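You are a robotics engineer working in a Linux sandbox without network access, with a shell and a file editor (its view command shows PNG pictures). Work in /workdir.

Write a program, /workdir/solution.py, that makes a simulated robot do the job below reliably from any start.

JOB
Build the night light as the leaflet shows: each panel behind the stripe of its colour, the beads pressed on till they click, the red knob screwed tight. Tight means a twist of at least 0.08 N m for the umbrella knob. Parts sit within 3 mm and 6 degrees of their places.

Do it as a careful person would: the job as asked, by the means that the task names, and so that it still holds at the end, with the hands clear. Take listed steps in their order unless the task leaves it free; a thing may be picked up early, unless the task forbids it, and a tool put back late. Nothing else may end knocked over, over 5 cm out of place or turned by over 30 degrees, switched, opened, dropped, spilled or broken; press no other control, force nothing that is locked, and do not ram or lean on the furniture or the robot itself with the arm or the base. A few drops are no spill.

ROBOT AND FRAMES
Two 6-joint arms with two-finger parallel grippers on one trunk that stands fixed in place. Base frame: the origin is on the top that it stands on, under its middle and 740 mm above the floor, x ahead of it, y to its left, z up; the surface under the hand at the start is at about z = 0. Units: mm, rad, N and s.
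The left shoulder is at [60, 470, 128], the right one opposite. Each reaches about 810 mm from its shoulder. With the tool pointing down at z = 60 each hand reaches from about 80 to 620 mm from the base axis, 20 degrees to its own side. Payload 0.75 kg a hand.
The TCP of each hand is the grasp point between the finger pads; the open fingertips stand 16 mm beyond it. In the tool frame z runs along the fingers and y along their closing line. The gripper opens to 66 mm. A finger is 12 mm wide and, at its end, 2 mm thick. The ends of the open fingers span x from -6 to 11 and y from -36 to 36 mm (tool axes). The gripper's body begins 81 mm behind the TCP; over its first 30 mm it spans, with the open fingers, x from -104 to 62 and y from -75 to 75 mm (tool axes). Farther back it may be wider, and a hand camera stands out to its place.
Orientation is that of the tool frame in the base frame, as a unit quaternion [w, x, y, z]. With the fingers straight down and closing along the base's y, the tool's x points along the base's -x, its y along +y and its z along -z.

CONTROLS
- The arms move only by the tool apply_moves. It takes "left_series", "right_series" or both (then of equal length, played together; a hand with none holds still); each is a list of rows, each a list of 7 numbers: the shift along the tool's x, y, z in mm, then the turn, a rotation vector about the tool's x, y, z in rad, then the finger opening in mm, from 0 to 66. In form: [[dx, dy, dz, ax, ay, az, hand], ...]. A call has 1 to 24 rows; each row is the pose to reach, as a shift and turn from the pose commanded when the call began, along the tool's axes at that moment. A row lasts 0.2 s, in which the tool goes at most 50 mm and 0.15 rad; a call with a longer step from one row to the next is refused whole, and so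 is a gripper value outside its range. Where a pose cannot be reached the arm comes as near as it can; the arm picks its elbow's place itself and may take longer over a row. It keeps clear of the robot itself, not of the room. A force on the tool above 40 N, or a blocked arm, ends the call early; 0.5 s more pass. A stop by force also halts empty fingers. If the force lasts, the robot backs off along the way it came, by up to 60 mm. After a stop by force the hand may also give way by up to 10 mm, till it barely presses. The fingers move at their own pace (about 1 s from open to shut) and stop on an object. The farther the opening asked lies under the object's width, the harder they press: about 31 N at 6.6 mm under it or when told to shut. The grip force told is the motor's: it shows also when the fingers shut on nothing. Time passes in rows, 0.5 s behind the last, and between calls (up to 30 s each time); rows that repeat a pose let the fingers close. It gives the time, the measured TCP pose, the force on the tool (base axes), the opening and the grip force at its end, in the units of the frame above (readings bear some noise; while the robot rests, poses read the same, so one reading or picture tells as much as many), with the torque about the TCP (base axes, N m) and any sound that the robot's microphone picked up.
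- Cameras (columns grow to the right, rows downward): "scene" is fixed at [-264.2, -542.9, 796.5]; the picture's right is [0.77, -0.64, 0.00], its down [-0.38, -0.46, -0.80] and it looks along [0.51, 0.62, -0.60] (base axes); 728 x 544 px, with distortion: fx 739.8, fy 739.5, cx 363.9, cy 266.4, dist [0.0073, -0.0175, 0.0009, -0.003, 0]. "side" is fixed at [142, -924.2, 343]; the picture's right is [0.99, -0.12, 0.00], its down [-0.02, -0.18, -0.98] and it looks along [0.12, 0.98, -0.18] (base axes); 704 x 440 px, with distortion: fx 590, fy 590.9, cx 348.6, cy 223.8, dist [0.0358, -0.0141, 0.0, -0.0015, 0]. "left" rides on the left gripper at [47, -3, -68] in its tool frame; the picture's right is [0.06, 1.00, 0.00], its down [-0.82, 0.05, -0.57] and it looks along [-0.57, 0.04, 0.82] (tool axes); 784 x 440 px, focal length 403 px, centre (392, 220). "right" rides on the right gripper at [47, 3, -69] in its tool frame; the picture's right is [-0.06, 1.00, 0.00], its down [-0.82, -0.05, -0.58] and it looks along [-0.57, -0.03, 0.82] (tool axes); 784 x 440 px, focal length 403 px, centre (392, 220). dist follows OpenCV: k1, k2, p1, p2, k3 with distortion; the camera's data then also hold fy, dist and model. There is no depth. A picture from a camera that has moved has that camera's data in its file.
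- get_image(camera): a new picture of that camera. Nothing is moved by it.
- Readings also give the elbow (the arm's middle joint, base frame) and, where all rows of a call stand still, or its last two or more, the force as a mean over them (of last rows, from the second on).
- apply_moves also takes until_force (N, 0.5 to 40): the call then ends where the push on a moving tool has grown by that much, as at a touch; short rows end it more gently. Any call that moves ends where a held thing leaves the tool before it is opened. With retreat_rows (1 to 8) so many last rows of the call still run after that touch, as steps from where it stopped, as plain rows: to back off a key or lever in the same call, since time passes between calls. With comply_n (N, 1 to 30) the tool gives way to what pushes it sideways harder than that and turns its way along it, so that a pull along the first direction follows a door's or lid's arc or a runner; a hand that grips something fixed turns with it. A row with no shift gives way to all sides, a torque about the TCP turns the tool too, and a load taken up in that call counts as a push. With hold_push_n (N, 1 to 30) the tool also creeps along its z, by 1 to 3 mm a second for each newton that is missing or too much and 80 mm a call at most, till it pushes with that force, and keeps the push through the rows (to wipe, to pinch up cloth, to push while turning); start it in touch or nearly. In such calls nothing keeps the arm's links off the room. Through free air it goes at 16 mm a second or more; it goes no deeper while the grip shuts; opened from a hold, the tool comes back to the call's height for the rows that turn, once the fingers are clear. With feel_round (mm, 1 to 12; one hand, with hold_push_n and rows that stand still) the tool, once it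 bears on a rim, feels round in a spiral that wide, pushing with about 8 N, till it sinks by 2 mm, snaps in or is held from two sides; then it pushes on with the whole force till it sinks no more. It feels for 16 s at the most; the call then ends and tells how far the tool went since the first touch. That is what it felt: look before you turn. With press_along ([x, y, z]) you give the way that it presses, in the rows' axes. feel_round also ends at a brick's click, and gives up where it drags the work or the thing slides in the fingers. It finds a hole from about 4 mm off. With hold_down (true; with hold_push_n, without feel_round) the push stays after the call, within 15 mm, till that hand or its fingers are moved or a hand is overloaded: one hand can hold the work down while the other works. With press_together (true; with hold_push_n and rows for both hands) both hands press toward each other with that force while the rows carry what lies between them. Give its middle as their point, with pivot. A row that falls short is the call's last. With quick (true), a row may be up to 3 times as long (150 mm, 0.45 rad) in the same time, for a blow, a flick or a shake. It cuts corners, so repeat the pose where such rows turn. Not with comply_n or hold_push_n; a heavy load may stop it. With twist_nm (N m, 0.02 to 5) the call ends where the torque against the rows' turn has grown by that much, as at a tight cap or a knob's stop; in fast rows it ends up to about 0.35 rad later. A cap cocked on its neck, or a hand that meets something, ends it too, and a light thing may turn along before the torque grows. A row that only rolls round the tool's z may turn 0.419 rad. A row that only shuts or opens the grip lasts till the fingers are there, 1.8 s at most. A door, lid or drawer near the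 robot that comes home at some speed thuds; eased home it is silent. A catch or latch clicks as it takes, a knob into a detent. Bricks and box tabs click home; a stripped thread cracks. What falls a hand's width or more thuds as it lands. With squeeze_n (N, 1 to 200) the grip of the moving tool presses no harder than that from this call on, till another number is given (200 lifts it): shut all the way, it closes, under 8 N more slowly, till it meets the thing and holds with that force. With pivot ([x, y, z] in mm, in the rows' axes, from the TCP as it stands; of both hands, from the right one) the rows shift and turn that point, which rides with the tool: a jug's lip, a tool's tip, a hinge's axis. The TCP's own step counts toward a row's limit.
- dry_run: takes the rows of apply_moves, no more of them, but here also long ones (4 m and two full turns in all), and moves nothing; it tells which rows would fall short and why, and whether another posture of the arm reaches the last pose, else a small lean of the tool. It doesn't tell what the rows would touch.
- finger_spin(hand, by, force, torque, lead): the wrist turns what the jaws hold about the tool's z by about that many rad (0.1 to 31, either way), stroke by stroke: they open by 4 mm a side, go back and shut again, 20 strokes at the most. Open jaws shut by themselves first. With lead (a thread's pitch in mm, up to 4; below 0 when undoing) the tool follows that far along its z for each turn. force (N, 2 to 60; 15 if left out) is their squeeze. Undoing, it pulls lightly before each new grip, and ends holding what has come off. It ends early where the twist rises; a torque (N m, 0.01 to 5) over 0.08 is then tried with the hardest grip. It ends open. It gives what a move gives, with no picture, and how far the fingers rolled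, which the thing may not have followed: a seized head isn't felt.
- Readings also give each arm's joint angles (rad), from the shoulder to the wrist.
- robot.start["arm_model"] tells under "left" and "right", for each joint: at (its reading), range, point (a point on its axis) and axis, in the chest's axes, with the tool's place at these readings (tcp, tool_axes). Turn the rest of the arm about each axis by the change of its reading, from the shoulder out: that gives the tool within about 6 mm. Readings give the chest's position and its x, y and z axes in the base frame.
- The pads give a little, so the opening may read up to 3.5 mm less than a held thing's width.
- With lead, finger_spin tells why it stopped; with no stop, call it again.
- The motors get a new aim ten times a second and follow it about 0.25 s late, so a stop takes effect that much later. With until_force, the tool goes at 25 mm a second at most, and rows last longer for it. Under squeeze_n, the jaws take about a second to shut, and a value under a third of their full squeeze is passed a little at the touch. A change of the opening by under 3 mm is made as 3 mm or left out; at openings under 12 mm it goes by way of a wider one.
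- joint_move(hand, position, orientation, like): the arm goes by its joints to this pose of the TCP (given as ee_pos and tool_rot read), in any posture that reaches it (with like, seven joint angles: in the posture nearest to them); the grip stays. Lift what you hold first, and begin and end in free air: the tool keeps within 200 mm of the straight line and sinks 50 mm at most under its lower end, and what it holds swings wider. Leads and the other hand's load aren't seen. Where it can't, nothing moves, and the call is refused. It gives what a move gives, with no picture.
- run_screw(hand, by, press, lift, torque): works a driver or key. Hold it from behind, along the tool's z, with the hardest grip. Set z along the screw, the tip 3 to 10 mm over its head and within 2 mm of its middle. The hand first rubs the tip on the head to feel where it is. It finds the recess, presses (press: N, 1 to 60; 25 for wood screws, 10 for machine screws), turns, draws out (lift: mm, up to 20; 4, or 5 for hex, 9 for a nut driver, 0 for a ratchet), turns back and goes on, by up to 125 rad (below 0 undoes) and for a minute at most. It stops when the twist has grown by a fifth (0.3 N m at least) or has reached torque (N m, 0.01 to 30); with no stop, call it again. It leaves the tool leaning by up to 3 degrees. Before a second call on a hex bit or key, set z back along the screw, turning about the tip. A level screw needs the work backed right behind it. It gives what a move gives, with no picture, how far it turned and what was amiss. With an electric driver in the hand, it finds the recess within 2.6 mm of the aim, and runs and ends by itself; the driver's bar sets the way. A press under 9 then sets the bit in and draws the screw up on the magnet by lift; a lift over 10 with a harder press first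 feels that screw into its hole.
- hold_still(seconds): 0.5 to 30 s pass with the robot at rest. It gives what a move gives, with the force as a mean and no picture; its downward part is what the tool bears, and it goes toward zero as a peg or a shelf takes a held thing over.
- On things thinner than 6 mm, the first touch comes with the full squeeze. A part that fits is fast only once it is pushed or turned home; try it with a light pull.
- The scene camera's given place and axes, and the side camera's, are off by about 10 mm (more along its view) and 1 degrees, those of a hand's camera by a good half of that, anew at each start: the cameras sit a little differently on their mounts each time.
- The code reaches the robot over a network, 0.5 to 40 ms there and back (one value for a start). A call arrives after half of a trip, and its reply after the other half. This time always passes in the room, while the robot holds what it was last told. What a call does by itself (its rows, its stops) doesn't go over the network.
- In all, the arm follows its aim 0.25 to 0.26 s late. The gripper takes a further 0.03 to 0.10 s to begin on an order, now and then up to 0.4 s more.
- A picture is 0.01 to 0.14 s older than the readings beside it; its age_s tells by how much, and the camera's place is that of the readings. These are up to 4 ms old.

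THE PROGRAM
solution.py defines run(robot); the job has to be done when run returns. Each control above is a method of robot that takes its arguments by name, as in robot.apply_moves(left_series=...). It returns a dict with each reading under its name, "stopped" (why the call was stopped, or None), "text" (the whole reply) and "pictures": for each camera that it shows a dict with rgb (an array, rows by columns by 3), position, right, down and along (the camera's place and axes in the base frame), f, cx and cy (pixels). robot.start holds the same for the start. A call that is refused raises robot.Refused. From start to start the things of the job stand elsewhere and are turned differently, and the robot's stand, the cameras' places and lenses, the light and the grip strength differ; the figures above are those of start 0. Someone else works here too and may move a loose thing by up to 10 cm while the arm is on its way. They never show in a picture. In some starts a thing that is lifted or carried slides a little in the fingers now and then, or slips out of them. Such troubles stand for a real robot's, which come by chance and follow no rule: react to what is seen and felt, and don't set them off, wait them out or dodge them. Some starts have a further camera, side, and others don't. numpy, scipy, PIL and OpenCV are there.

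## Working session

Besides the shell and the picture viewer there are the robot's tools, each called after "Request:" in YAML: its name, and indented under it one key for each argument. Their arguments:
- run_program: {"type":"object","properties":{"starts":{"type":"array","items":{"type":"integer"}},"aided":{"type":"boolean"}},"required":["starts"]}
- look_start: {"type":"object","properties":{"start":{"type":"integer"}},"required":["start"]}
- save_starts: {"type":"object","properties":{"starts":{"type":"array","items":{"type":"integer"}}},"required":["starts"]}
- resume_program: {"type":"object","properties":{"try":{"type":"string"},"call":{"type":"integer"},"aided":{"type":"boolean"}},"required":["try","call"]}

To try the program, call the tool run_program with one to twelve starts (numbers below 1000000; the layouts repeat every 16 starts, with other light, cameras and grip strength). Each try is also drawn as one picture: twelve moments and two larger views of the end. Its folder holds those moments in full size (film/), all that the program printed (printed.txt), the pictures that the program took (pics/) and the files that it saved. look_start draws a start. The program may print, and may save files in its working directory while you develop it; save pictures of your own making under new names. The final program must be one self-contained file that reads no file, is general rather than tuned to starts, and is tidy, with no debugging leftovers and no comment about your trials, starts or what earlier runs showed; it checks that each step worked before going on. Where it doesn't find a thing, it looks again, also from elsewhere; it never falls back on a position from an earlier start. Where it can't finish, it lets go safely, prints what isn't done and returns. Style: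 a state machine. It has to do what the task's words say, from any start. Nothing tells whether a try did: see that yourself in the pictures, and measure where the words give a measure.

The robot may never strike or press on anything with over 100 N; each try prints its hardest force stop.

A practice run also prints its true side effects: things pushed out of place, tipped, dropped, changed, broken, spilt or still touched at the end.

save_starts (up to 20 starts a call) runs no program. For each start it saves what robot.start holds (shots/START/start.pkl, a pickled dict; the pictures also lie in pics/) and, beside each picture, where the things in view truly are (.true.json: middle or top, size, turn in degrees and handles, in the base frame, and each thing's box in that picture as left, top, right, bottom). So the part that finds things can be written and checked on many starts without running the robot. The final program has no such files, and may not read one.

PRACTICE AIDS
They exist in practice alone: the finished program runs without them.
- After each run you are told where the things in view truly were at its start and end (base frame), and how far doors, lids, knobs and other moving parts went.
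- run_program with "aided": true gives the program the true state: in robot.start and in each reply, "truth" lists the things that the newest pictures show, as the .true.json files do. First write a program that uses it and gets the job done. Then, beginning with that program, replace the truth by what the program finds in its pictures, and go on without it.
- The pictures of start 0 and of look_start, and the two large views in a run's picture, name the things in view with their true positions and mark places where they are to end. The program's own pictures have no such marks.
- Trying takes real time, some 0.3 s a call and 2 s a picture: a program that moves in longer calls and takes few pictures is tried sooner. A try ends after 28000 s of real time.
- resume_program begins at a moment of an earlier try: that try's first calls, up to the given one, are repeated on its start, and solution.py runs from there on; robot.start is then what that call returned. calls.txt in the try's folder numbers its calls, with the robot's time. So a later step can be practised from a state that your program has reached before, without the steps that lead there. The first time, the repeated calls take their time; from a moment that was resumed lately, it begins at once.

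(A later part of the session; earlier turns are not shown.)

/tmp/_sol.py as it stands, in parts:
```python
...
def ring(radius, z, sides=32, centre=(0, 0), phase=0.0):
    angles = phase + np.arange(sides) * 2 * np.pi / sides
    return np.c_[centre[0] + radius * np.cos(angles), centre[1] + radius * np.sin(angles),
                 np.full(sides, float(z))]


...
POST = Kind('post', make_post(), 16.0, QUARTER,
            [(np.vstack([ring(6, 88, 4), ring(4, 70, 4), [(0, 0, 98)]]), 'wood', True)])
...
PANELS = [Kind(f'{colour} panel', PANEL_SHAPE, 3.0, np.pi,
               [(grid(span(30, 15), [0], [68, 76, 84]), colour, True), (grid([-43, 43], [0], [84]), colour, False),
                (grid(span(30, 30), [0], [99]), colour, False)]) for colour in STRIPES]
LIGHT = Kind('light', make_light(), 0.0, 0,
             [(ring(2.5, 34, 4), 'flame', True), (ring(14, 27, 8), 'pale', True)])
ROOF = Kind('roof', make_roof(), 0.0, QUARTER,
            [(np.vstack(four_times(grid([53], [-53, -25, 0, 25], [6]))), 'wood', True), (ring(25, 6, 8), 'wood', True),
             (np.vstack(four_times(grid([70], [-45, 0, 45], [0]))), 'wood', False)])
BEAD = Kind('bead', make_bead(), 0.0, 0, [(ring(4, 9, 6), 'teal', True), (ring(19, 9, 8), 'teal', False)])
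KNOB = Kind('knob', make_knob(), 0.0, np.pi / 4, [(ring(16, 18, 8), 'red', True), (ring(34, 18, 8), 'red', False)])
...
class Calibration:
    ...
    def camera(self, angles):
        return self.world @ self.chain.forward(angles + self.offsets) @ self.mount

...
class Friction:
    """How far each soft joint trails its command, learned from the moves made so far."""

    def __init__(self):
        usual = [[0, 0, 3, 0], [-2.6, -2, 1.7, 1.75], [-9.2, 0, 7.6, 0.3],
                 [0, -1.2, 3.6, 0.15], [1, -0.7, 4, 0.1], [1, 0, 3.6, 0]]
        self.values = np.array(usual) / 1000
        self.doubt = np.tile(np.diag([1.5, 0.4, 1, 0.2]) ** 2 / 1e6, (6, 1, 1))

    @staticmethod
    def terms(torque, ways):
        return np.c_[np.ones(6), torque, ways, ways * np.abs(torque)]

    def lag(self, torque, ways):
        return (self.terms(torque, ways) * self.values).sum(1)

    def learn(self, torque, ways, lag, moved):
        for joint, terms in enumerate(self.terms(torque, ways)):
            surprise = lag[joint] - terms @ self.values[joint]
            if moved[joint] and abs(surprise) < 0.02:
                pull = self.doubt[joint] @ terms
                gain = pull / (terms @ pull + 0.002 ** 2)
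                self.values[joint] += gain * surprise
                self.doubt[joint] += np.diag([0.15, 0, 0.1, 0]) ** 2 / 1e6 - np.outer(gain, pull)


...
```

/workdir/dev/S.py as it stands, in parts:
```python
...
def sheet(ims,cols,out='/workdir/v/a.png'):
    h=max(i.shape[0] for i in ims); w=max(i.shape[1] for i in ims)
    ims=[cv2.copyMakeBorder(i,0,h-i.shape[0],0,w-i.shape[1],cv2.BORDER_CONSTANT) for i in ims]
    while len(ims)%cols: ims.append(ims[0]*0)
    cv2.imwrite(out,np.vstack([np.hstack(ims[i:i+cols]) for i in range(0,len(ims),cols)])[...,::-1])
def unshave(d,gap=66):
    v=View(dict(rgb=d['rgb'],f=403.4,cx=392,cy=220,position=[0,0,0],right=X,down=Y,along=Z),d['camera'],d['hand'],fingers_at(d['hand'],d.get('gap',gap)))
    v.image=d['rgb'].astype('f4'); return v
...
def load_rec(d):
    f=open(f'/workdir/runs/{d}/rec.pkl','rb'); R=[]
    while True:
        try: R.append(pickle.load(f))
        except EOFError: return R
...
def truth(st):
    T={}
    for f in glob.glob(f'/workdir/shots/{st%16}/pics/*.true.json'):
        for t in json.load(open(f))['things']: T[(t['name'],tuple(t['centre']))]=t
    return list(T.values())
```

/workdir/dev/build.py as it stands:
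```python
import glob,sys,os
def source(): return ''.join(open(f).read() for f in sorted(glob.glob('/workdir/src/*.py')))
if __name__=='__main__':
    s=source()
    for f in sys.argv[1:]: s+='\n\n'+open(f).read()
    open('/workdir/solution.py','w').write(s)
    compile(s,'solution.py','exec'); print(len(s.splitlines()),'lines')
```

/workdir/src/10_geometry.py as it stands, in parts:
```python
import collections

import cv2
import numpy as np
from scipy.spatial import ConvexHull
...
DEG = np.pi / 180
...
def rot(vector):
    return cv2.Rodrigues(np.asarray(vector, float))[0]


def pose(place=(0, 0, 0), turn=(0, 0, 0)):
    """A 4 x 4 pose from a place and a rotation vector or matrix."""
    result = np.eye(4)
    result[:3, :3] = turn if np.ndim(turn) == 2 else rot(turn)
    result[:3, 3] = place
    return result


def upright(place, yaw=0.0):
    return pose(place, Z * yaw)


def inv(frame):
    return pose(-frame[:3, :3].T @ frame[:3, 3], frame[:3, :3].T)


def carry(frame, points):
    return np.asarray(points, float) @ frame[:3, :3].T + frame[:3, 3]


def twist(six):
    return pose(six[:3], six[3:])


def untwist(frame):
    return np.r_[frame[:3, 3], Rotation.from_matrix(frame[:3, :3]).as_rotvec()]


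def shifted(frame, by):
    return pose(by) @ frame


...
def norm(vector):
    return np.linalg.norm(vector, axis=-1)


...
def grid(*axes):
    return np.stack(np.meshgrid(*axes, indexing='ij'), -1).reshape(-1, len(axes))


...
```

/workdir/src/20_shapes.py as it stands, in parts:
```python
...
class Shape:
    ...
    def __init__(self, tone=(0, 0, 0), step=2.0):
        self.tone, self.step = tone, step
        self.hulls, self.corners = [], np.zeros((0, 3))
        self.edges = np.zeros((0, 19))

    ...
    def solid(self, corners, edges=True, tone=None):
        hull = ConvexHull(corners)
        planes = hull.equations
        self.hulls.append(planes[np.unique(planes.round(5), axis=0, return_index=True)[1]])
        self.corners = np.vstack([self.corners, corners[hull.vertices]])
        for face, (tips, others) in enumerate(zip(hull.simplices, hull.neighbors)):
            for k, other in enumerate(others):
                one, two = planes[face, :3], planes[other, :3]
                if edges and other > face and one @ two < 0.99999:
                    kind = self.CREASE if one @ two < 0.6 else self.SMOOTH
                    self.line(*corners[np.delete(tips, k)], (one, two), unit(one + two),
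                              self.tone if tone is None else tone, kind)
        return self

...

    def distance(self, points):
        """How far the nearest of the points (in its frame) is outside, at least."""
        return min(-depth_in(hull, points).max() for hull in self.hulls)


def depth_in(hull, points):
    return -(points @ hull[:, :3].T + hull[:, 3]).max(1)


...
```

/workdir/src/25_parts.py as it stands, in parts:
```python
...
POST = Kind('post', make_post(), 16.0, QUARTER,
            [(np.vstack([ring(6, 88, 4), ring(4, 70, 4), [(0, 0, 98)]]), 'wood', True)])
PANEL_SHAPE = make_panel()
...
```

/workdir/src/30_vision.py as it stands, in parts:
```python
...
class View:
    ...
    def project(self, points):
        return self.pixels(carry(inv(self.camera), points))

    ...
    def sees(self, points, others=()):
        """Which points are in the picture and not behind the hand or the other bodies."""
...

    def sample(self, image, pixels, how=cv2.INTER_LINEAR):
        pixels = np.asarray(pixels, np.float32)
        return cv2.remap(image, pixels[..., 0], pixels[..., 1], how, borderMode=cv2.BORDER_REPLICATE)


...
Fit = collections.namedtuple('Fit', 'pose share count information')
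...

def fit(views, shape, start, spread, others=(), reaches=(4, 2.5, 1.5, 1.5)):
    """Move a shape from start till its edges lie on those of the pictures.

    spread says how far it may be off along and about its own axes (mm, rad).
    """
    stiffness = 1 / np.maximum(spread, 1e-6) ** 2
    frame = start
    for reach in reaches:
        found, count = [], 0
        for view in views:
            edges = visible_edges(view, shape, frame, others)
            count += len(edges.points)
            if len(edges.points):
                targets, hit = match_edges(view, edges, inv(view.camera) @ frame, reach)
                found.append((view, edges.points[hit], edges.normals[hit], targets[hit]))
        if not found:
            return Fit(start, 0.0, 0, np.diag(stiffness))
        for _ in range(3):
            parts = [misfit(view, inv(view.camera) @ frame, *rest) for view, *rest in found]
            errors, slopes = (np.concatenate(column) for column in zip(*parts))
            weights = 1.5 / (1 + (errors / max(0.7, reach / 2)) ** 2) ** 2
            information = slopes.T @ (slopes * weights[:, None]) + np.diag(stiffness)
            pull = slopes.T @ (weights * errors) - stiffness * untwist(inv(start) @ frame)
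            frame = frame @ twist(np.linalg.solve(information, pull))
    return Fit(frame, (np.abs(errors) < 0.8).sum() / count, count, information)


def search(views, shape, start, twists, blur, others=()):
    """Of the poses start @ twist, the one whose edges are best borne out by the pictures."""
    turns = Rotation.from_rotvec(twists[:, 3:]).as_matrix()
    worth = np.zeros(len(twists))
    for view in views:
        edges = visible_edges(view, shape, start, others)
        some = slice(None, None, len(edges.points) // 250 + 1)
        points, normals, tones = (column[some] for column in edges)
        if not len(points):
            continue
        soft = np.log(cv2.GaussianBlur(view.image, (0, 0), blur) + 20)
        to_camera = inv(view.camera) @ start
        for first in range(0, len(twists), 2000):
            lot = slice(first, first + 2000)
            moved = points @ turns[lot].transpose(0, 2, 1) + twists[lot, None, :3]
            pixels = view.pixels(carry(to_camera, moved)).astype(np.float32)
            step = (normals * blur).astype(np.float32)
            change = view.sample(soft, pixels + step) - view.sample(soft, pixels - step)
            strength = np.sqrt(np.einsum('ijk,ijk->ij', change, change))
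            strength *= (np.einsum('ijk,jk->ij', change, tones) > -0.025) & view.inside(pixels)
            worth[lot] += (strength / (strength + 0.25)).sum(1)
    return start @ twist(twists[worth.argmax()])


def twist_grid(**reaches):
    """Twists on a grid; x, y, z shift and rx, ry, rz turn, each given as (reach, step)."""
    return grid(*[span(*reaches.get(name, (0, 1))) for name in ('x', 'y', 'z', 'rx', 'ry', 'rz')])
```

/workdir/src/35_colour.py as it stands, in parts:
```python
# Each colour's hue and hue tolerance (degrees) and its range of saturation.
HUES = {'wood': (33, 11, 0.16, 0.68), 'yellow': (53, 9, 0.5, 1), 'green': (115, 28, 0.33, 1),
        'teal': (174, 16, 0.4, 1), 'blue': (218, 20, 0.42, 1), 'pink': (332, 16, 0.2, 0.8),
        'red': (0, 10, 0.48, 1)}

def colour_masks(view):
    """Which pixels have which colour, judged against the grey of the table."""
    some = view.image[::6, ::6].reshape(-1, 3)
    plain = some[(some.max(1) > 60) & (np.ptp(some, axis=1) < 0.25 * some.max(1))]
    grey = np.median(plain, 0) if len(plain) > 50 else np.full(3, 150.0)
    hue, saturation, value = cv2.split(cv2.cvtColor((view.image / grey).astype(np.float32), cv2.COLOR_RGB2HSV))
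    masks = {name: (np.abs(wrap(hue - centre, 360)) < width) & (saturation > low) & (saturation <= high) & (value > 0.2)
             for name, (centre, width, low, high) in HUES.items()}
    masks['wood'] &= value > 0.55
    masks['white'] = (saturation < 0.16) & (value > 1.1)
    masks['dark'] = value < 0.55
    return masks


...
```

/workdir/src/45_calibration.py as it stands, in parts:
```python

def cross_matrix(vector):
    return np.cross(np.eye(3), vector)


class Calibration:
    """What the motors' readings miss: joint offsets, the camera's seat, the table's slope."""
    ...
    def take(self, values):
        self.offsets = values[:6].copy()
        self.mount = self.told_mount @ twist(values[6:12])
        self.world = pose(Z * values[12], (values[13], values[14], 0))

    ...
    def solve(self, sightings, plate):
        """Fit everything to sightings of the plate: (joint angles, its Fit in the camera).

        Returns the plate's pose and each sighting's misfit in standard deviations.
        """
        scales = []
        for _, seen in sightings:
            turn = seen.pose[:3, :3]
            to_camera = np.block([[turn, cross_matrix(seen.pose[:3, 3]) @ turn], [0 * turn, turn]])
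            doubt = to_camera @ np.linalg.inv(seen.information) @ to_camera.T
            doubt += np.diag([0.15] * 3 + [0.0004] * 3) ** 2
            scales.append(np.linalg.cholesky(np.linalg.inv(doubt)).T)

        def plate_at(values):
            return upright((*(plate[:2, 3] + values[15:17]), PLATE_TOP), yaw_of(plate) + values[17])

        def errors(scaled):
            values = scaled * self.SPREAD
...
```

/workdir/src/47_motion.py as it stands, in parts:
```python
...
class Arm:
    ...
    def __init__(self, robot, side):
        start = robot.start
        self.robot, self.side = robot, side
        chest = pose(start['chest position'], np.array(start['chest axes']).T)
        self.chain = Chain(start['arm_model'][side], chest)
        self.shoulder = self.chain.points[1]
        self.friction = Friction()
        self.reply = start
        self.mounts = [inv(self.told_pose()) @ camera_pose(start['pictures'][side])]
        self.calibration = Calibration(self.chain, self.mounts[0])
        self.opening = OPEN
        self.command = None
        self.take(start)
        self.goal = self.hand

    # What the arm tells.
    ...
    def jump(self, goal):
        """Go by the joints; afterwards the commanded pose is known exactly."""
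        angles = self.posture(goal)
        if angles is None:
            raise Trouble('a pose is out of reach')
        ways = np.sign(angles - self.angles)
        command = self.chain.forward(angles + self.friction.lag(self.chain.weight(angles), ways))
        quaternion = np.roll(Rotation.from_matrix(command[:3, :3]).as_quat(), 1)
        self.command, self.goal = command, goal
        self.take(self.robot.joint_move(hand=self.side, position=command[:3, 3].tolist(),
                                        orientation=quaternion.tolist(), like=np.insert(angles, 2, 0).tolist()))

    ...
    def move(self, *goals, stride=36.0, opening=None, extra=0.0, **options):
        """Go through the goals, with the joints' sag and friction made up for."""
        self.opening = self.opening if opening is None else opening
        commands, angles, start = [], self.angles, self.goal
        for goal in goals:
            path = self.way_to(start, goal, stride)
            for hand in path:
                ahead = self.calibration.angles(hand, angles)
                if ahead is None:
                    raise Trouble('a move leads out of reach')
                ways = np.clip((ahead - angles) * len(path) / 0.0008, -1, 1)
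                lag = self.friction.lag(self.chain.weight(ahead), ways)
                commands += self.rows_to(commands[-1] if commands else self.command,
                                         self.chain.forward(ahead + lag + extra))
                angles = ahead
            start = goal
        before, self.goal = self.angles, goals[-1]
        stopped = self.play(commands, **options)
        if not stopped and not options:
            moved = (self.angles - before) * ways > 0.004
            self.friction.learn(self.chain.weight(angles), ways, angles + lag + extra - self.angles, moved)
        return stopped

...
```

```bash
cd /workdir && python3 - <<'E'
s=open('src/35_colour.py').read()
s=s.replace("""HUES = {'wood': (33, 11, 0.16, 0.68), 'yellow': (53, 9, 0.5, 1), 'green': (115, 28, 0.33, 1),
        'teal': (174, 16, 0.4, 1), 'blue': (218, 20, 0.42, 1), 'pink': (332, 16, 0.2, 0.8),
        'red': (0, 10, 0.48, 1)}""","""HUES = {'wood': (33, 11, 0.16, 0.68), 'yellow': (50, 12, 0.58, 1), 'green': (108, 32, 0.33, 1),
        'teal': (174, 16, 0.4, 1), 'blue': (218, 20, 0.42, 1), 'pink': (335, 16, 0.2, 0.8),
        'red': (0, 10, 0.48, 1), 'flame': (44, 12, 0.14, 0.6), 'pale': (0, 181, -1, 0.14)}""")
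s=s.replace("""(saturation <= high) & (value > 0.2)""","""(saturation <= high) & (value > 0.14)""")
s=s.replace("""    masks['wood'] &= value > 0.55
    masks['white'] = (saturation < 0.16) & (value > 1.1)
    masks['dark'] = value < 0.55
""","""    masks['wood'] &= value > 0.55
    masks['pale'] &= value > 0.85
""")
open('src/35_colour.py','w').write(s)
s=open('src/30_vision.py').read()
s=s.replace("""    def sample(self, image, pixels, how=cv2.INTER_LINEAR):
        pixels = np.asarray(pixels, np.float32)
        return cv2.remap(image, pixels[..., 0], pixels[..., 1], how, borderMode=cv2.BORDER_REPLICATE)
""","""    @staticmethod
    def sample(image, pixels, how=cv2.INTER_LINEAR):
        pixels = np.asarray(pixels, np.float32)
        return cv2.remap(image, pixels[..., 0], pixels[..., 1], how, borderMode=cv2.BORDER_REPLICATE)

    @functools.cached_property
    def colours(self):
        \"\"\"Masks of the parts' colours, and as 'clear' of what the hand does not hide.\"\"\"
        width, height = self.size
        flat = (grid(np.arange(2, height, 4), np.arange(2, width, 4))[:, ::-1] - self.centre) / self.focal
        clear = self.sees(carry(self.camera, np.c_[flat, np.ones(len(flat))] * 300))
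        clear = cv2.resize(clear.reshape(height // 4, -1).astype(np.uint8), (width, height))
        return {name: (mask * clear).astype(np.uint8) * 255 for name, mask in {**colour_masks(self), 'clear': 1}.items()}
""")
open('src/30_vision.py','w').write(s)
s=open('src/10_geometry.py').read().replace("import collections\n","import collections\nimport functools\nimport itertools\n")
open('src/10_geometry.py','w').write(s)
open('src/37_finder.py','w').write('''

def vote(views, signs, places, yaw=0.0):
    """For each place, how well the pictures that show it agree with a kind's colours."""
    votes, voters = np.zeros(len(places)), np.full(len(places), 0.3)
    for view, first in itertools.product(views, range(0, len(places), 20000)):
        lot = slice(first, first + 20000)
        worth, shown = 1.0, True
        for points, colour, wanted in signs:
            pixels = view.project(places[lot, None] + points @ rot(Z * yaw).T)
            clear = view.sample(view.colours['clear'], pixels).mean(1)
            share = view.sample(view.colours[colour], pixels).mean(1) / (clear + 1)
            worth = worth * (share if wanted else 1 - share)
            shown = shown & (clear > 128) if wanted else shown
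        votes[lot] += worth * shown
        voters[lot] += shown
    return votes / voters


def candidates(views, kind, places):
    """Rough poses at which the pictures show a kind's colours, the likeliest first."""
    places = np.c_[places, np.full(len(places), kind.rest)]
    points, colour, _ = kind.signs[0]
    places = places[vote(views, [(ring(4, points[:, 2].mean(), 3), colour, True)], places) > 0.08]
    if not len(places):
        return
    width = norm(kind.shape.corners[:, :2]).max()
    yaws = np.arange(0, kind.period - 0.01, 10 * DEG) if width > 30 else [0.0]
    worth = np.array([vote(views, kind.signs, places, yaw) for yaw in yaws])
    while worth.max() > 0.22:
        turn, place = np.unravel_index(worth.argmax(), worth.shape)
        yield upright(places[place], yaws[turn]), worth.max()
        worth[:, norm(places - places[place]) < max(width, 15)] = 0


def nearest_views(views, shape, frame, count):
    """The pictures that show a thing best."""
    points = carry(frame, shape.corners[::len(shape.corners) // 20 + 1])
    worth = [view.sees(points).mean() ** 2 / norm(view.camera[:3, 3] - frame[:3, 3]) for view in views]
    return [views[k] for k in np.argsort(worth)[::-1][:count] if worth[k] > 0]


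def locate(views, kind, guess, reach, others=()):
    """Fit a standing part that is within reach mm of the guess, turned in any way."""
    views = nearest_views(views, kind.shape, guess, 6)
    if not views:
        return Fit(guess, 0.0, 0, np.zeros((6, 6)))
    pixel = min(norm(view.camera[:3, 3] - guess[:3, 3]) / view.focal for view in views)
    width = norm(kind.shape.corners[:, :2]).max()
    turns = [0.0] if width > 30 or not kind.period else np.arange(0, kind.period - 0.01, 15 * DEG)
    twists = twist_grid(x=(reach, 1.2), y=(reach, 1.2), rz=(0.09 * (width > 30), 0.03))
    spread = np.r_[3, 3, 1, 0.006, 0.006, 0.15 * bool(kind.period)]
    fits = []
    for turn in turns:
        start = search(views, kind.shape, guess @ pose(turn=Z * turn), twists, max(1.0, 0.8 / pixel), others)
        fits.append(fit(views, kind.shape, start, spread, others, reaches=(5, 3, 2, 1.5, 1.5)))
    return max(fits, key=lambda found: found.share)
''')
E
cd dev && cat > t14.py <<'E'
from S import *
G=grid(np.arange(-20,720,4),np.arange(-260,540,4)); G=G[norm(G-[60,470])<760]
for st in (0,2,7,9):
    plate,mount,LOG=pickle.load(open(f'../runs/008_start{st}/log.pkl','rb'))[:3]
    V=[unshave(d) for t,d in LOG]; W=plate@inv(upright((300,235 if st==2 else 185,18))); T=truth(st)
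    t=time.time(); [v.colours for v in V]; print('start',st,time.time()-t)
    for kind in (POST,*PANELS,LIGHT,ROOF,BEAD,KNOB):
        t=time.time(); C=list(itertools.islice(candidates(V,kind,G),7)); t1=time.time()
        TT=np.array([x['centre'][:2] for x in T if kind.name.split()[-1] in x['name']])
        out=[]
        for c,w in C:
            f=locate(V,kind,c,6); p=carry(inv(W),f.pose[:3,3])
            out.append(f'[{w:.2f} {norm(TT-carry(inv(W),c[:3,3])[:2]).min():.0f}>{norm(TT-p[:2]).min():.1f} s{f.share:.2f} n{f.count}]')
        print(kind.name,f'{t1-t:.1f}s {time.time()-t1:.1f}s',*out)
E
python3 t14.py
```

```text
start 0 1.8422112464904785
post 0.5s 5.1s [0.91 570>572.8 s0.27 n1679] [0.88 566>571.9 s0.28 n1544] [0.87 574>572.3 s0.26 n1691] [0.86 250>249.0 s0.14 n2015] [0.86 149>150.9 s0.28 n2527] [0.86 215>212.1 s0.20 n1884] [0.85 230>237.2 s0.13 n1821]
blue panel 0.4s 0.7s [0.61 3>0.9 s0.69 n1058] [0.29 34>38.8 s0.31 n1017] [0.27 44>45.8 s0.17 n971] [0.24 45>41.0 s0.31 n1175]
green panel 0.5s 0.6s [0.85 3>0.4 s0.71 n834] [0.38 45>50.9 s0.22 n559] [0.32 35>31.5 s0.20 n999] [0.27 34>39.1 s0.26 n1085]
yellow panel 0.6s 0.6s [0.88 4>0.4 s0.76 n829] [0.48 33>38.9 s0.28 n1039] [0.42 44>46.0 s0.31 n706] [0.32 217>215.6 s0.29 n1312]
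pink panel 0.5s 0.5s [0.70 5>0.8 s0.72 n1300] [0.35 35>29.8 s0.28 n1243] [0.27 45>51.2 s0.36 n1282]
light 0.4s 0.5s [0.87 2>0.3 s0.76 n605] [0.59 382>386.9 s0.23 n572] [0.43 433>433.8 s0.40 n636] [0.43 368>373.0 s0.18 n630] [0.43 362>368.6 s0.17 n563] [0.41 362>358.7 s0.12 n617] [0.39 394>397.1 s0.35 n578]
roof 6.4s 1.2s [0.53 5>0.4 s0.88 n2707] [0.44 266>266.4 s0.35 n2548] [0.36 245>250.4 s0.19 n2105] [0.30 368>360.7 s0.21 n1653] [0.26 201>208.8 s0.43 n1788] [0.25 309>307.9 s0.20 n2163]
bead 0.2s 0.3s [0.97 2>0.4 s1.00 n278] [0.96 0>0.1 s0.96 n277] [0.96 2>0.2 s1.00 n280] [0.96 2>0.6 s0.98 n265] [0.25 425>425.6 s0.18 n253] [0.24 537>525.8 s0.31 n150]
knob 0.2s 2.0s [0.93 4>0.3 s0.68 n1458] [0.37 27>20.7 s0.27 n1479] [0.33 21>11.7 s0.17 n1470] [0.28 25>16.9 s0.15 n1442] [0.26 565>563.5 s0.29 n678] [0.26 24>14.9 s0.21 n1478] [0.25 379>389.5 s0.13 n1319]
start 2 1.324063777923584
post 0.4s 3.6s [0.91 581>576.2 s0.22 n1397] [0.91 581>585.8 s0.21 n1462] [0.91 577>581.2 s0.26 n873] [0.89 624>619.7 s0.25 n1158] [0.88 576>577.6 s0.21 n1551] [0.87 604>610.3 s0.25 n1255] [0.87 593>590.4 s0.22 n1116]
blue panel 0.4s 0.4s [0.51 8>0.6 s0.63 n790] [0.31 21>22.8 s0.36 n783] [0.29 50>57.9 s0.32 n776]
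green panel 0.4s 0.3s [0.58 4>0.6 s0.64 n800] [0.36 41>31.1 s0.40 n530] [0.25 39>42.1 s0.23 n859]
yellow panel 0.6s 0.7s [0.76 6>0.2 s0.66 n944] [0.40 44>50.1 s0.28 n851] [0.33 223>219.8 s0.30 n1225] [0.32 37>27.3 s0.26 n556] [0.24 183>191.3 s0.28 n1212]
pink panel 0.5s 0.5s [0.69 4>0.4 s0.65 n1199] [0.33 33>39.6 s0.32 n1207] [0.30 44>36.3 s0.26 n1087]
light 0.4s 0.5s [0.84 4>0.5 s0.80 n629] [0.51 323>319.6 s0.22 n605] [0.42 406>406.8 s0.38 n565] [0.41 296>301.9 s0.13 n578] [0.40 306>304.0 s0.11 n635] [0.40 304>309.2 s0.22 n609] [0.33 469>471.3 s0.26 n610]
roof 6.0s 1.4s [0.86 6>0.3 s0.83 n2427] [0.49 217>217.9 s0.33 n2305] [0.35 315>307.3 s0.16 n2287] [0.32 209>217.7 s0.44 n2139] [0.28 410>416.5 s0.27 n2350] [0.27 189>201.1 s0.34 n1696] [0.24 507>501.5 s0.27 n2290]
bead 0.2s 0.2s [0.97 1>0.3 s0.99 n276] [0.96 1>0.4 s1.00 n276] [0.96 3>0.1 s0.88 n278] [0.91 3>0.6 s0.88 n201]
knob 0.2s 1.9s [0.94 3>0.4 s0.67 n1451] [0.37 26>21.4 s0.19 n1442] [0.34 480>479.3 s0.13 n1179] [0.33 25>20.1 s0.18 n1433] [0.33 22>15.9 s0.15 n1342] [0.29 21>15.8 s0.16 n1478] [0.27 23>13.4 s0.17 n1464]
start 7 1.364128828048706
post 0.4s 4.9s [0.91 566>574.4 s0.29 n1661] [0.91 372>384.3 s0.32 n1443] [0.90 569>571.2 s0.27 n1788] [0.89 354>361.1 s0.29 n1423] [0.87 565>560.0 s0.30 n1784] [0.87 338>337.4 s0.25 n1768] [0.87 339>333.0 s0.19 n2143]
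blue panel 0.4s 0.5s [0.57 5>0.5 s0.62 n1063] [0.25 47>54.2 s0.28 n1088] [0.24 33>27.2 s0.33 n1023]
green panel 0.4s 0.3s [0.60 2>0.5 s0.70 n999] [0.28 41>46.2 s0.27 n811]
yellow panel 0.6s 0.7s [0.60 4>0.5 s0.71 n1016] [0.41 319>312.3 s0.26 n910] [0.38 36>38.2 s0.39 n959] [0.28 46>47.2 s0.31 n831] [0.25 309>305.4 s0.20 n1142]
pink panel 0.5s 0.7s [0.48 4>0.3 s0.68 n1225] [0.26 44>40.0 s0.30 n1112] [0.25 351>354.4 s0.27 n1393] [0.23 37>44.0 s0.50 n1219]
light 0.5s 0.6s [0.88 3>0.3 s0.77 n565] [0.58 271>279.4 s0.23 n630] [0.50 292>300.0 s0.19 n609] [0.45 256>249.1 s0.26 n626] [0.45 263>269.4 s0.34 n566] [0.43 299>300.1 s0.36 n620] [0.42 280>278.9 s0.11 n616]
roof 5.7s 1.5s [0.76 4>0.3 s0.87 n2520] [0.47 260>261.0 s0.36 n2563] [0.33 206>206.9 s0.18 n2217] [0.31 220>227.7 s0.46 n1862] [0.26 332>327.2 s0.22 n1925] [0.25 295>284.5 s0.48 n2266] [0.23 264>258.5 s0.21 n2332]
bead 0.2s 0.3s [0.96 2>0.2 s0.96 n277] [0.96 2>0.4 s1.00 n271] [0.82 0>0.6 s0.87 n276] [0.35 6>0.4 s0.53 n238] [0.30 10>3.0 s0.34 n227]
knob 0.2s 1.9s [0.95 4>0.0 s0.61 n1418] [0.37 20>14.5 s0.19 n1387] [0.34 26>18.4 s0.20 n1449] [0.30 544>539.0 s0.22 n1099] [0.29 24>15.0 s0.16 n1439] [0.27 28>24.2 s0.20 n1443] [0.25 521>525.4 s0.26 n1160]
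start 9 1.3074991703033447
post 0.4s 4.9s [0.91 563>562.6 s0.32 n1464] [0.88 370>372.8 s0.20 n1890] [0.87 347>348.9 s0.18 n2190] [0.86 487>488.0 s0.33 n1482] [0.85 566>568.7 s0.28 n1476] [0.83 257>263.2 s0.23 n2471] [0.83 331>335.4 s0.28 n1869]
blue panel 0.4s 0.5s [0.46 4>0.6 s0.68 n887] [0.23 34>32.8 s0.39 n1170] [0.23 40>38.6 s0.30 n948]
green panel 0.4s 0.4s [0.64 3>0.3 s0.76 n931] [0.26 41>42.3 s0.36 n1177]
yellow panel 0.7s 0.6s [0.67 2>0.3 s0.72 n1048] [0.36 340>338.9 s0.32 n1144] [0.30 35>28.8 s0.35 n931] [0.30 41>44.9 s0.38 n1127]
pink panel 0.5s 0.8s [0.58 2>0.6 s0.73 n1170] [0.28 39>44.3 s0.41 n1318] [0.27 39>31.2 s0.28 n1192] [0.27 379>382.2 s0.34 n1451]
light 0.4s 0.5s [0.84 4>0.2 s0.85 n644] [0.66 299>302.2 s0.24 n577] [0.50 307>310.9 s0.29 n527] [0.50 300>307.1 s0.22 n551] [0.50 324>320.0 s0.27 n609] [0.50 303>298.3 s0.17 n541] [0.49 383>386.5 s0.40 n626]
roof 6.4s 1.2s [0.80 6>0.0 s0.95 n2613] [0.49 255>258.2 s0.23 n2374] [0.32 274>267.9 s0.26 n2000] [0.31 162>170.5 s0.49 n1735] [0.31 223>228.3 s0.43 n1871] [0.30 329>331.8 s0.28 n2188]
bead 0.2s 0.2s [0.97 2>0.6 s1.00 n278] [0.96 3>0.4 s0.97 n276] [0.95 2>0.3 s1.00 n253] [0.95 2>0.2 s1.00 n256]
knob 0.2s 2.0s [0.95 4>0.5 s0.67 n1503] [0.35 28>24.0 s0.23 n1488] [0.34 20>14.1 s0.22 n1408] [0.31 25>16.7 s0.24 n1466] [0.30 20>15.7 s0.22 n1486] [0.26 504>503.5 s0.32 n1137] [0.25 25>16.5 s0.18 n1454]
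```

```bash
cd /workdir && python3 - <<'E'
s=open('src/25_parts.py').read()
s=s.replace("""[(np.vstack([ring(6, 88, 4), ring(4, 70, 4), [(0, 0, 98)]]), 'wood', True)])""","""[(np.vstack([ring(6, 88, 4), ring(4, 70, 4), [(0, 0, 98)]]), 'wood', True),
             (np.vstack([ring(20, 100, 8), ring(6, 122, 3)]), 'wood', False)])""")
open('src/25_parts.py','w').write(s)
E
cd dev; sed -i 's/for kind in (POST,\*PANELS,LIGHT,ROOF,BEAD,KNOB)/for kind in (POST,)/; s/V,kind,G),7/V,kind,G),12/' t14.py; python3 t14.py
```

```text
start 0 1.643909215927124
post 0.7s 10.0s [0.80 235>238.2 s0.13 n1961] [0.77 224>227.7 s0.13 n1753] [0.77 307>305.8 s0.17 n951] [0.73 259>260.1 s0.13 n1894] [0.70 172>176.5 s0.26 n2071] [0.67 212>212.3 s0.21 n1869] [0.65 186>179.7 s0.27 n1991] [0.65 154>151.5 s0.27 n2190] [0.63 222>224.9 s0.12 n2095] [0.61 243>240.3 s0.12 n2059] [0.61 149>150.9 s0.28 n2527] [0.59 157>162.9 s0.28 n2369]
start 2 1.3811688423156738
post 0.7s 9.7s [0.80 238>235.3 s0.12 n2083] [0.77 226>228.8 s0.13 n2017] [0.77 215>209.0 s0.12 n2295] [0.76 247>252.4 s0.17 n1648] [0.67 224>219.2 s0.13 n2028] [0.66 186>181.9 s0.25 n2375] [0.63 211>204.5 s0.20 n2355] [0.61 209>218.0 s0.12 n2203] [0.60 10>3.3 s0.45 n2274] [0.60 6>0.1 s0.64 n2265] [0.59 189>190.4 s0.22 n2424] [0.59 162>161.0 s0.27 n2353]
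start 7 1.377988338470459
post 0.6s 9.6s [0.82 343>344.7 s0.18 n2133] [0.77 358>351.7 s0.16 n2408] [0.74 332>327.9 s0.15 n1799] [0.73 249>257.2 s0.29 n1852] [0.70 265>270.1 s0.28 n1570] [0.70 312>308.5 s0.27 n2004] [0.68 279>271.6 s0.27 n2105] [0.67 5>0.1 s0.69 n2171] [0.65 325>330.6 s0.16 n2448] [0.64 352>358.1 s0.17 n2038] [0.62 6>0.2 s0.70 n2474] [0.61 237>238.4 s0.26 n2026]
start 9 1.397451639175415
post 0.6s 9.5s [0.84 379>380.4 s0.20 n1734] [0.81 367>365.2 s0.20 n2074] [0.73 270>277.1 s0.32 n2224] [0.70 356>355.7 s0.19 n2123] [0.67 337>337.5 s0.29 n2103] [0.66 3>0.2 s0.68 n2224] [0.65 281>288.3 s0.36 n2151] [0.65 359>363.2 s0.20 n1866] [0.64 305>300.5 s0.31 n2273] [0.61 3>0.1 s0.71 n2068] [0.60 3>0.4 s0.65 n2266] [0.59 339>347.1 s0.35 n1991]
```

```bash
cd /workdir/dev && cat > t15.py <<'E'
from S import *
G=grid(np.arange(-20,720,4),np.arange(-260,540,4)); G=G[norm(G-[60,470])<700]
D=[]
for st in (0,2,7,9):
    plate,mount,LOG=pickle.load(open(f'../runs/008_start{st}/log.pkl','rb'))[:3]
    V=[unshave(d) for t,d in LOG]; W=plate@inv(upright((300,235 if st==2 else 185,18))); T=truth(st)
    for v in V:
        some = v.image[::6, ::6].reshape(-1, 3); plain = some[(some.max(1) > 60) & (np.ptp(some, axis=1) < 0.25 * some.max(1))]; grey=np.median(plain,0)
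        h,s,val=cv2.split(cv2.cvtColor((v.image/grey).astype('f4'),cv2.COLOR_RGB2HSV)); c=v.colours
        c['timber']=((abs(h-31)<10)&(s>.33)&(s<.8)&(val>.3)&(c['clear']>0)).astype('u1')*255
        c['timber2']=((abs(h-31)<10)&(s>.36)&(s<.8)&(val>.42)&(c['clear']>0)).astype('u1')*255
    D.append((V,W,np.array([x['centre'][:2] for x in T if 'post' in x['name']])))
for name,signs in dict(
 a=[(np.vstack([ring(6, 88, 4), ring(4, 70, 4), [(0, 0, 98)]]), 'timber', True),(np.vstack([ring(5,z,4) for z in (20,45)]),'timber',True),(np.vstack([ring(20, 100, 8), ring(6, 122, 3)]), 'timber2', False)],
 b=[(np.vstack([ring(6, 88, 4), ring(4, 70, 4), [(0, 0, 98)]]), 'timber2', True),(np.vstack([ring(5,z,4) for z in (20,45)]),'timber2',True),(np.vstack([ring(20, 100, 8), ring(6, 122, 3)]), 'timber2', False)],
 c=[(np.vstack([ring(6, 88, 4), ring(4, 70, 4), [(0, 0, 98)]]), 'wood', True),(np.vstack([ring(5,z,4) for z in (20,45)]),'wood',True),(np.vstack([ring(20, 100, 8), ring(6, 122, 3)]), 'wood', False)]).items():
    for V,W,TT in D:
        C=list(itertools.islice(candidates(V,POST._replace(signs=signs),G),9))
        print(name,*[f'{w:.2f}:{norm(TT-carry(inv(W),c[:3,3])[:2]).min():.0f}' for c,w in C])
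E
python3 t15.py
```

```text
a 0.74:221 0.68:2 0.66:3 0.65:6 0.57:3 0.57:263 0.51:216 0.48:158 0.44:11
a 0.81:4 0.75:212 0.74:9 0.70:247 0.70:4 0.69:8 0.65:13 0.60:4 0.54:162
a 0.75:6 0.72:5 0.70:7 0.61:353 0.60:323 0.58:11 0.56:4 0.53:10 0.50:14
a 0.72:6 0.70:3 0.65:4 0.59:348 0.58:6 0.55:385 0.51:331 0.47:11 0.46:10
b 0.63:218 0.61:3 0.54:2 0.52:6 0.50:260 0.44:3 0.44:232 0.42:216 0.41:165
b 0.72:212 0.66:5 0.64:247 0.59:9 0.56:8 0.56:5 0.55:11 0.51:4 0.49:201
b 0.67:6 0.59:353 0.59:5 0.58:4 0.57:323 0.44:14 0.42:307 0.41:6 0.41:341
b 0.58:4 0.58:3 0.56:351 0.54:7 0.47:334 0.46:380 0.46:3 0.45:10 0.39:343
c 0.78:224 0.63:172 0.58:263 0.58:159 0.54:209 0.54:179 0.54:156 0.48:238 0.48:186
c 0.75:212 0.75:247 0.55:162 0.55:206 0.49:186 0.47:174 0.46:265 0.45:228 0.44:6
c 0.70:249 0.69:328 0.67:265 0.65:360 0.64:312 0.61:239 0.51:245 0.51:280 0.49:265
c 0.67:356 0.60:344 0.55:384 0.54:284 0.51:273 0.48:261 0.48:328 0.47:265 0.46:7
```

```bash
cd /workdir && df -h . | tail -1; du -sh runs/*; ls runs/010_start3 runs/010_start3/pics | head -40; head -c 900 runs/010_start3/calls.txt; cd dev; python3 - <<'E'
from S import *
R=load_rec('010_start3')
pics=[(i,r['pictures']) for i,(n,k,r) in enumerate(R) if n=='get_image']
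F=sorted(glob.glob('../runs/010_start3/pics/*.png')); print(len(F),len(pics),[p[0] for p in pics][:8],F[:8])
for f in F[:8]:
    im=cv2.imread(f)[...,::-1]; print(f,[i for i,p in pics for c in p if p[c]['rgb'].shape==im.shape and (p[c]['rgb']==im).all()])
print(R[0][2]['arm_model']['left']['range'])
E
```

```text
/dev/vda        252G  2.4G   79G   3% /
26M	runs/002_start0
108M	runs/003_start0
110M	runs/003_start16
109M	runs/003_start3
5.4M	runs/004_start1
5.6M	runs/005_start1
5.5M	runs/006_start1
5.6M	runs/006_start4
29M	runs/007_start0
30M	runs/007_start3
59M	runs/008_start0
58M	runs/008_start2
61M	runs/008_start7
61M	runs/008_start9
140M	runs/009_start0
70M	runs/010_start3
runs/010_start3:
calls.txt
film
film.png
log.pkl
pics
printed.txt
rec.pkl
solution.py

runs/010_start3/pics:
000_left.json
000_left.png
000_right.json
000_right.png
000_scene.json
000_scene.png
000_side.json
000_side.png
002_left.json
002_left.png
005_left.json
005_left.png
007_left.json
007_left.png
010_left.json
010_left.png
012_left.json
012_left.png
015_left.json
015_left.png
017_left.json
017_left.png
020_left.json
020_left.png
022_left.json
022_left.png
025_left.json
025_left.png
028_left.json
1 1.5 s joint_move
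2 1.5 s get_image
3 5.5 s apply_moves
4 5.5 s get_image
5 8.7 s apply_moves
6 8.8 s get_image
7 10.9 s apply_moves
8 10.9 s get_image
9 15.5 s apply_moves
10 15.5 s get_image
11 18.9 s apply_moves
12 19.0 s get_image
13 23.6 s apply_moves
14 23.6 s get_image
15 26.6 s apply_moves
16 26.6 s get_image
17 29.9 s apply_moves
18 30.0 s get_image
19 32.6 s apply_moves
20 32.6 s get_image
21 34.3 s joint_move
22 36.9 s apply_moves
23 37.0 s get_image
24 39.1 s apply_moves
25 39.1 s get_image
26 41.3 s apply_moves
27 41.4 s get_image
28 43.5 s apply_moves
29 43.6 s get_image
30 48.4 s apply_moves
31 48.4 s get_image
32 50.6 s apply_moves
33 50.6 s get_image
34 53.2 s apply_moves
35 53.2 s get_image
36 54.0 s apply_moves
37 58.8 s apply_moves
38 58.8 s get_image
39 59.9 s apply_moves
40 60.9 s apply_moves
41 60.9 s get_image
42 62.6 s apply_moves
43 62.6 s get_image
44 64.0 s a29 25 [2, 4, 6, 8, 10, 12, 14, 16] ['../runs/010_start3/pics/000_left.png', '../runs/010_start3/pics/000_right.png', '../runs/010_start3/pics/000_scene.png', '../runs/010_start3/pics/000_side.png', '../runs/010_start3/pics/002_left.png', '../runs/010_start3/pics/005_left.png', '../runs/010_start3/pics/007_left.png', '../runs/010_start3/pics/010_left.png']
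../runs/010_start3/pics/000_left.png []
../runs/010_start3/pics/000_right.png []
../runs/010_start3/pics/000_scene.png []
../runs/010_start3/pics/000_side.png []
../runs/010_start3/pics/002_left.png [2]
../runs/010_start3/pics/005_left.png [4]
../runs/010_start3/pics/007_left.png [6]
../runs/010_start3/pics/010_left.png [8]
[[-3.05433, 3.05433], [-1.81514, 1.22173], [0.0, 0.0], [0.03491, 3.10669], [-3.05433, 3.05433], [-1.8326, 2.19911], [-3.05433, 3.05433]]
```

```bash
cd /workdir && python3 - <<'E'
import re
def sub(f,a,b,n=1):
    s=open(f).read(); assert a in s,(f,a); open(f,'w').write(s.replace(a,b))
sub('src/10_geometry.py','def shifted(frame, by):','''def adjoint(frame):
    """Turns a small twist along the frame's axes into one along the axes it is given in."""
    turn = frame[:3, :3]
    return np.block([[turn, np.cross(np.eye(3), frame[:3, 3]) @ turn], [0 * turn, turn]])


def shifted(frame, by):''')
sub('src/45_calibration.py','''def cross_matrix(vector):
    return np.cross(np.eye(3), vector)


''','')
sub('src/45_calibration.py','''            turn = seen.pose[:3, :3]
            to_camera = np.block([[turn, cross_matrix(seen.pose[:3, 3]) @ turn], [0 * turn, turn]])
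''','''            to_camera = adjoint(seen.pose)
''')
sub('src/20_shapes.py',"self.hulls, self.corners = [], np.zeros((0, 3))","self.hulls, self.solids, self.corners = [], [], np.zeros((0, 3))")
sub('src/20_shapes.py',"        self.corners = np.vstack([self.corners, corners[hull.vertices]])\n","        self.solids.append(corners[hull.vertices])\n        self.corners = np.vstack(self.solids)\n")
sub('src/20_shapes.py','''
    def distance(self, points):
        """How far the nearest of the points (in its frame) is outside, at least."""
        return min(-depth_in(hull, points).max() for hull in self.hulls)
''','''
    @functools.cached_property
    def skin(self):
        """Points all over its surface."""
        low, high = self.corners.min(0) - 3, self.corners.max(0) + 4
        points, found = grid(*map(np.arange, low, high, [5] * 3)), [self.corners]
        for hull in self.hulls:
            heights = points @ hull[:, :3].T + hull[:, 3]
            near = np.abs(heights.max(1)) < 3
            found.append(points[near] - hull[heights[near].argmax(1), :3] * heights[near].max(1)[:, None])
        points = np.vstack(found)
        return points[np.max([depth_in(hull, points) for hull in self.hulls], 0) > -0.2]
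''')
sub('src/30_vision.py','''def fit(views, shape, start, spread, others=(), reaches=(4, 2.5, 1.5, 1.5)):
    """Move a shape from start till its edges lie on those of the pictures.

    spread says how far it may be off along and about its own axes (mm, rad).
    """
    stiffness = 1 / np.maximum(spread, 1e-6) ** 2
''','''def fit(views, shape, start, spread, others=(), reaches=(4, 2.5, 1.5, 1.5), about=None):
    """Move a shape from start till its edges lie on those of the pictures.

    spread says how far it may be off (mm, rad) along and about the axes of the frame about,
    which are its own unless given.
    """
    scale = (np.eye(6) if about is None else adjoint(inv(about) @ start)) / np.maximum(spread, 1e-4)[:, None]
    stiffness = scale.T @ scale
''')
sub('src/30_vision.py',"return Fit(start, 0.0, 0, np.diag(stiffness))","return Fit(start, 0.0, 0, stiffness)")
sub('src/30_vision.py',"weights[:, None]) + np.diag(stiffness)","weights[:, None]) + stiffness")
sub('src/30_vision.py',"stiffness * untwist(inv(start) @ frame)","stiffness @ untwist(inv(start) @ frame)")
sub('src/30_vision.py','''def search(views, shape, start, twists, blur, others=()):
    """Of the poses start @ twist, the one whose edges are best borne out by the pictures."""
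''','''def search(views, shape, start, twists, blur, others=(), about=None):
    """Of the poses that the twists lead to, the one whose edges the pictures bear out best."""
    about = start if about is None else about
''')
sub('src/30_vision.py',"        to_camera = inv(view.camera) @ start\n        for first","        to_camera, points = inv(view.camera) @ about, carry(inv(about) @ start, points)\n        for first")
sub('src/30_vision.py',"    return start @ twist(twists[worth.argmax()])","    worth -= 1e-4 * norm(twists)\n    return about @ twist(twists[worth.argmax()]) @ inv(about) @ start")
sub('src/35_colour.py',"'red': (0, 10, 0.48, 1), 'flame'","'red': (0, 10, 0.48, 1), 'timber': (31, 10, 0.33, 0.8), 'flame'")
sub('src/35_colour.py',"    masks['pale'] &=","    masks['timber'] &= value > 0.3\n    masks['pale'] &=")
sub('src/25_parts.py',"""[(np.vstack([ring(6, 88, 4), ring(4, 70, 4), [(0, 0, 98)]]), 'wood', True),
             (np.vstack([ring(20, 100, 8), ring(6, 122, 3)]), 'wood', False)])""","""[(np.vstack([ring(6, 88, 4), ring(4, 70, 4), [(0, 0, 98)]]), 'timber', True),
             (np.vstack([ring(5, 20, 4), ring(5, 45, 4)]), 'timber', True),
             (np.vstack([ring(20, 100, 8), ring(6, 122, 3)]), 'wood', False)])""")
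sub('src/47_motion.py',"commands, angles, start = [], self.angles, self.goal","commands, angles, start = [], self.angles, self.hand")
sub('src/47_motion.py',"        before, self.goal = self.angles, goals[-1]\n","        before = self.angles\n")
sub('src/47_motion.py',"        self.take(start)\n        self.goal = self.hand\n","        self.take(start)\n")
sub('src/47_motion.py',"            self.goal = self.hand\n","")
sub('src/47_motion.py',"self.command, self.goal = command, goal","self.command = command")
E
cd dev; sed -i 's/for kind in (POST,)/for kind in (POST,)/; s/V,kind,G),12/V,kind,G),8/; s/locate(V,kind,c,6)/locate(V,kind,c,10)/' t14.py; python3 t14.py
cat > t16.py <<'E'
from S import *
plate,mount,LOG=pickle.load(open('../runs/009_start0/log.pkl','rb')); 
print([(i,t) for i,(t,d) in enumerate(LOG) if t.endswith('side')])
ims=[]
for i,(t,d) in enumerate(LOG):
    if t=='post_side' : ims.append((255*(d['rgb']/255.)**.55).astype('u1'))
im=cv2.imread('../shots/0/pics/000_side.png')[...,::-1]
ims.append((255*(im/255.)**.6).astype('u1'))
sheet(ims,2)
E
python3 t16.py
```

```text
start 0 1.5353004932403564
post 0.6s 7.6s [0.70 221>213.2 s0.18 n1743] [0.70 3>0.1 s0.65 n1765] [0.64 6>0.3 s0.68 n2083] [0.63 3>0.1 s0.66 n2255] [0.57 3>0.3 s0.67 n2293] [0.53 260>275.6 s0.20 n1934] [0.44 165>170.8 s0.28 n2241] [0.44 11>0.3 s0.67 n2102]
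start 2 1.4453821182250977
post 0.6s 7.4s [0.72 212>199.8 s0.16 n2431] [0.70 247>259.7 s0.19 n1688] [0.65 4>0.1 s0.64 n2265] [0.65 4>0.3 s0.60 n2185] [0.64 6>0.4 s0.61 n1783] [0.62 5>0.4 s0.61 n1978] [0.54 13>0.1 s0.67 n1996] [0.53 162>160.9 s0.28 n2316]
start 7 1.4696998596191406
post 0.6s 7.5s [0.73 6>0.2 s0.68 n2115] [0.69 7>0.2 s0.70 n2474] [0.68 5>0.1 s0.69 n2171] [0.63 11>0.5 s0.62 n2161] [0.58 4>0.2 s0.65 n2100] [0.58 360>367.9 s0.19 n2250] [0.55 312>307.6 s0.26 n2404] [0.55 328>321.2 s0.22 n2287]
start 9 1.4384126663208008
post 0.6s 7.2s [0.70 3>0.3 s0.67 n2366] [0.69 3>0.2 s0.68 n2224] [0.64 3>0.1 s0.71 n2068] [0.62 3>0.4 s0.65 n2266] [0.55 346>341.0 s0.31 n2064] [0.50 384>379.6 s0.21 n1733] [0.45 362>358.4 s0.19 n2067] [0.42 15>4.0 s0.40 n2452]
[(23, 'post_side'), (24, 'post_side'), (25, 'post_side'), (31, 'panel_side'), (32, 'panel_side'), (33, 'panel_side'), (39, 'bead_side'), (40, 'bead_side'), (41, 'bead_side'), (47, 'light_side'), (48, 'light_side'), (49, 'light_side')]
```

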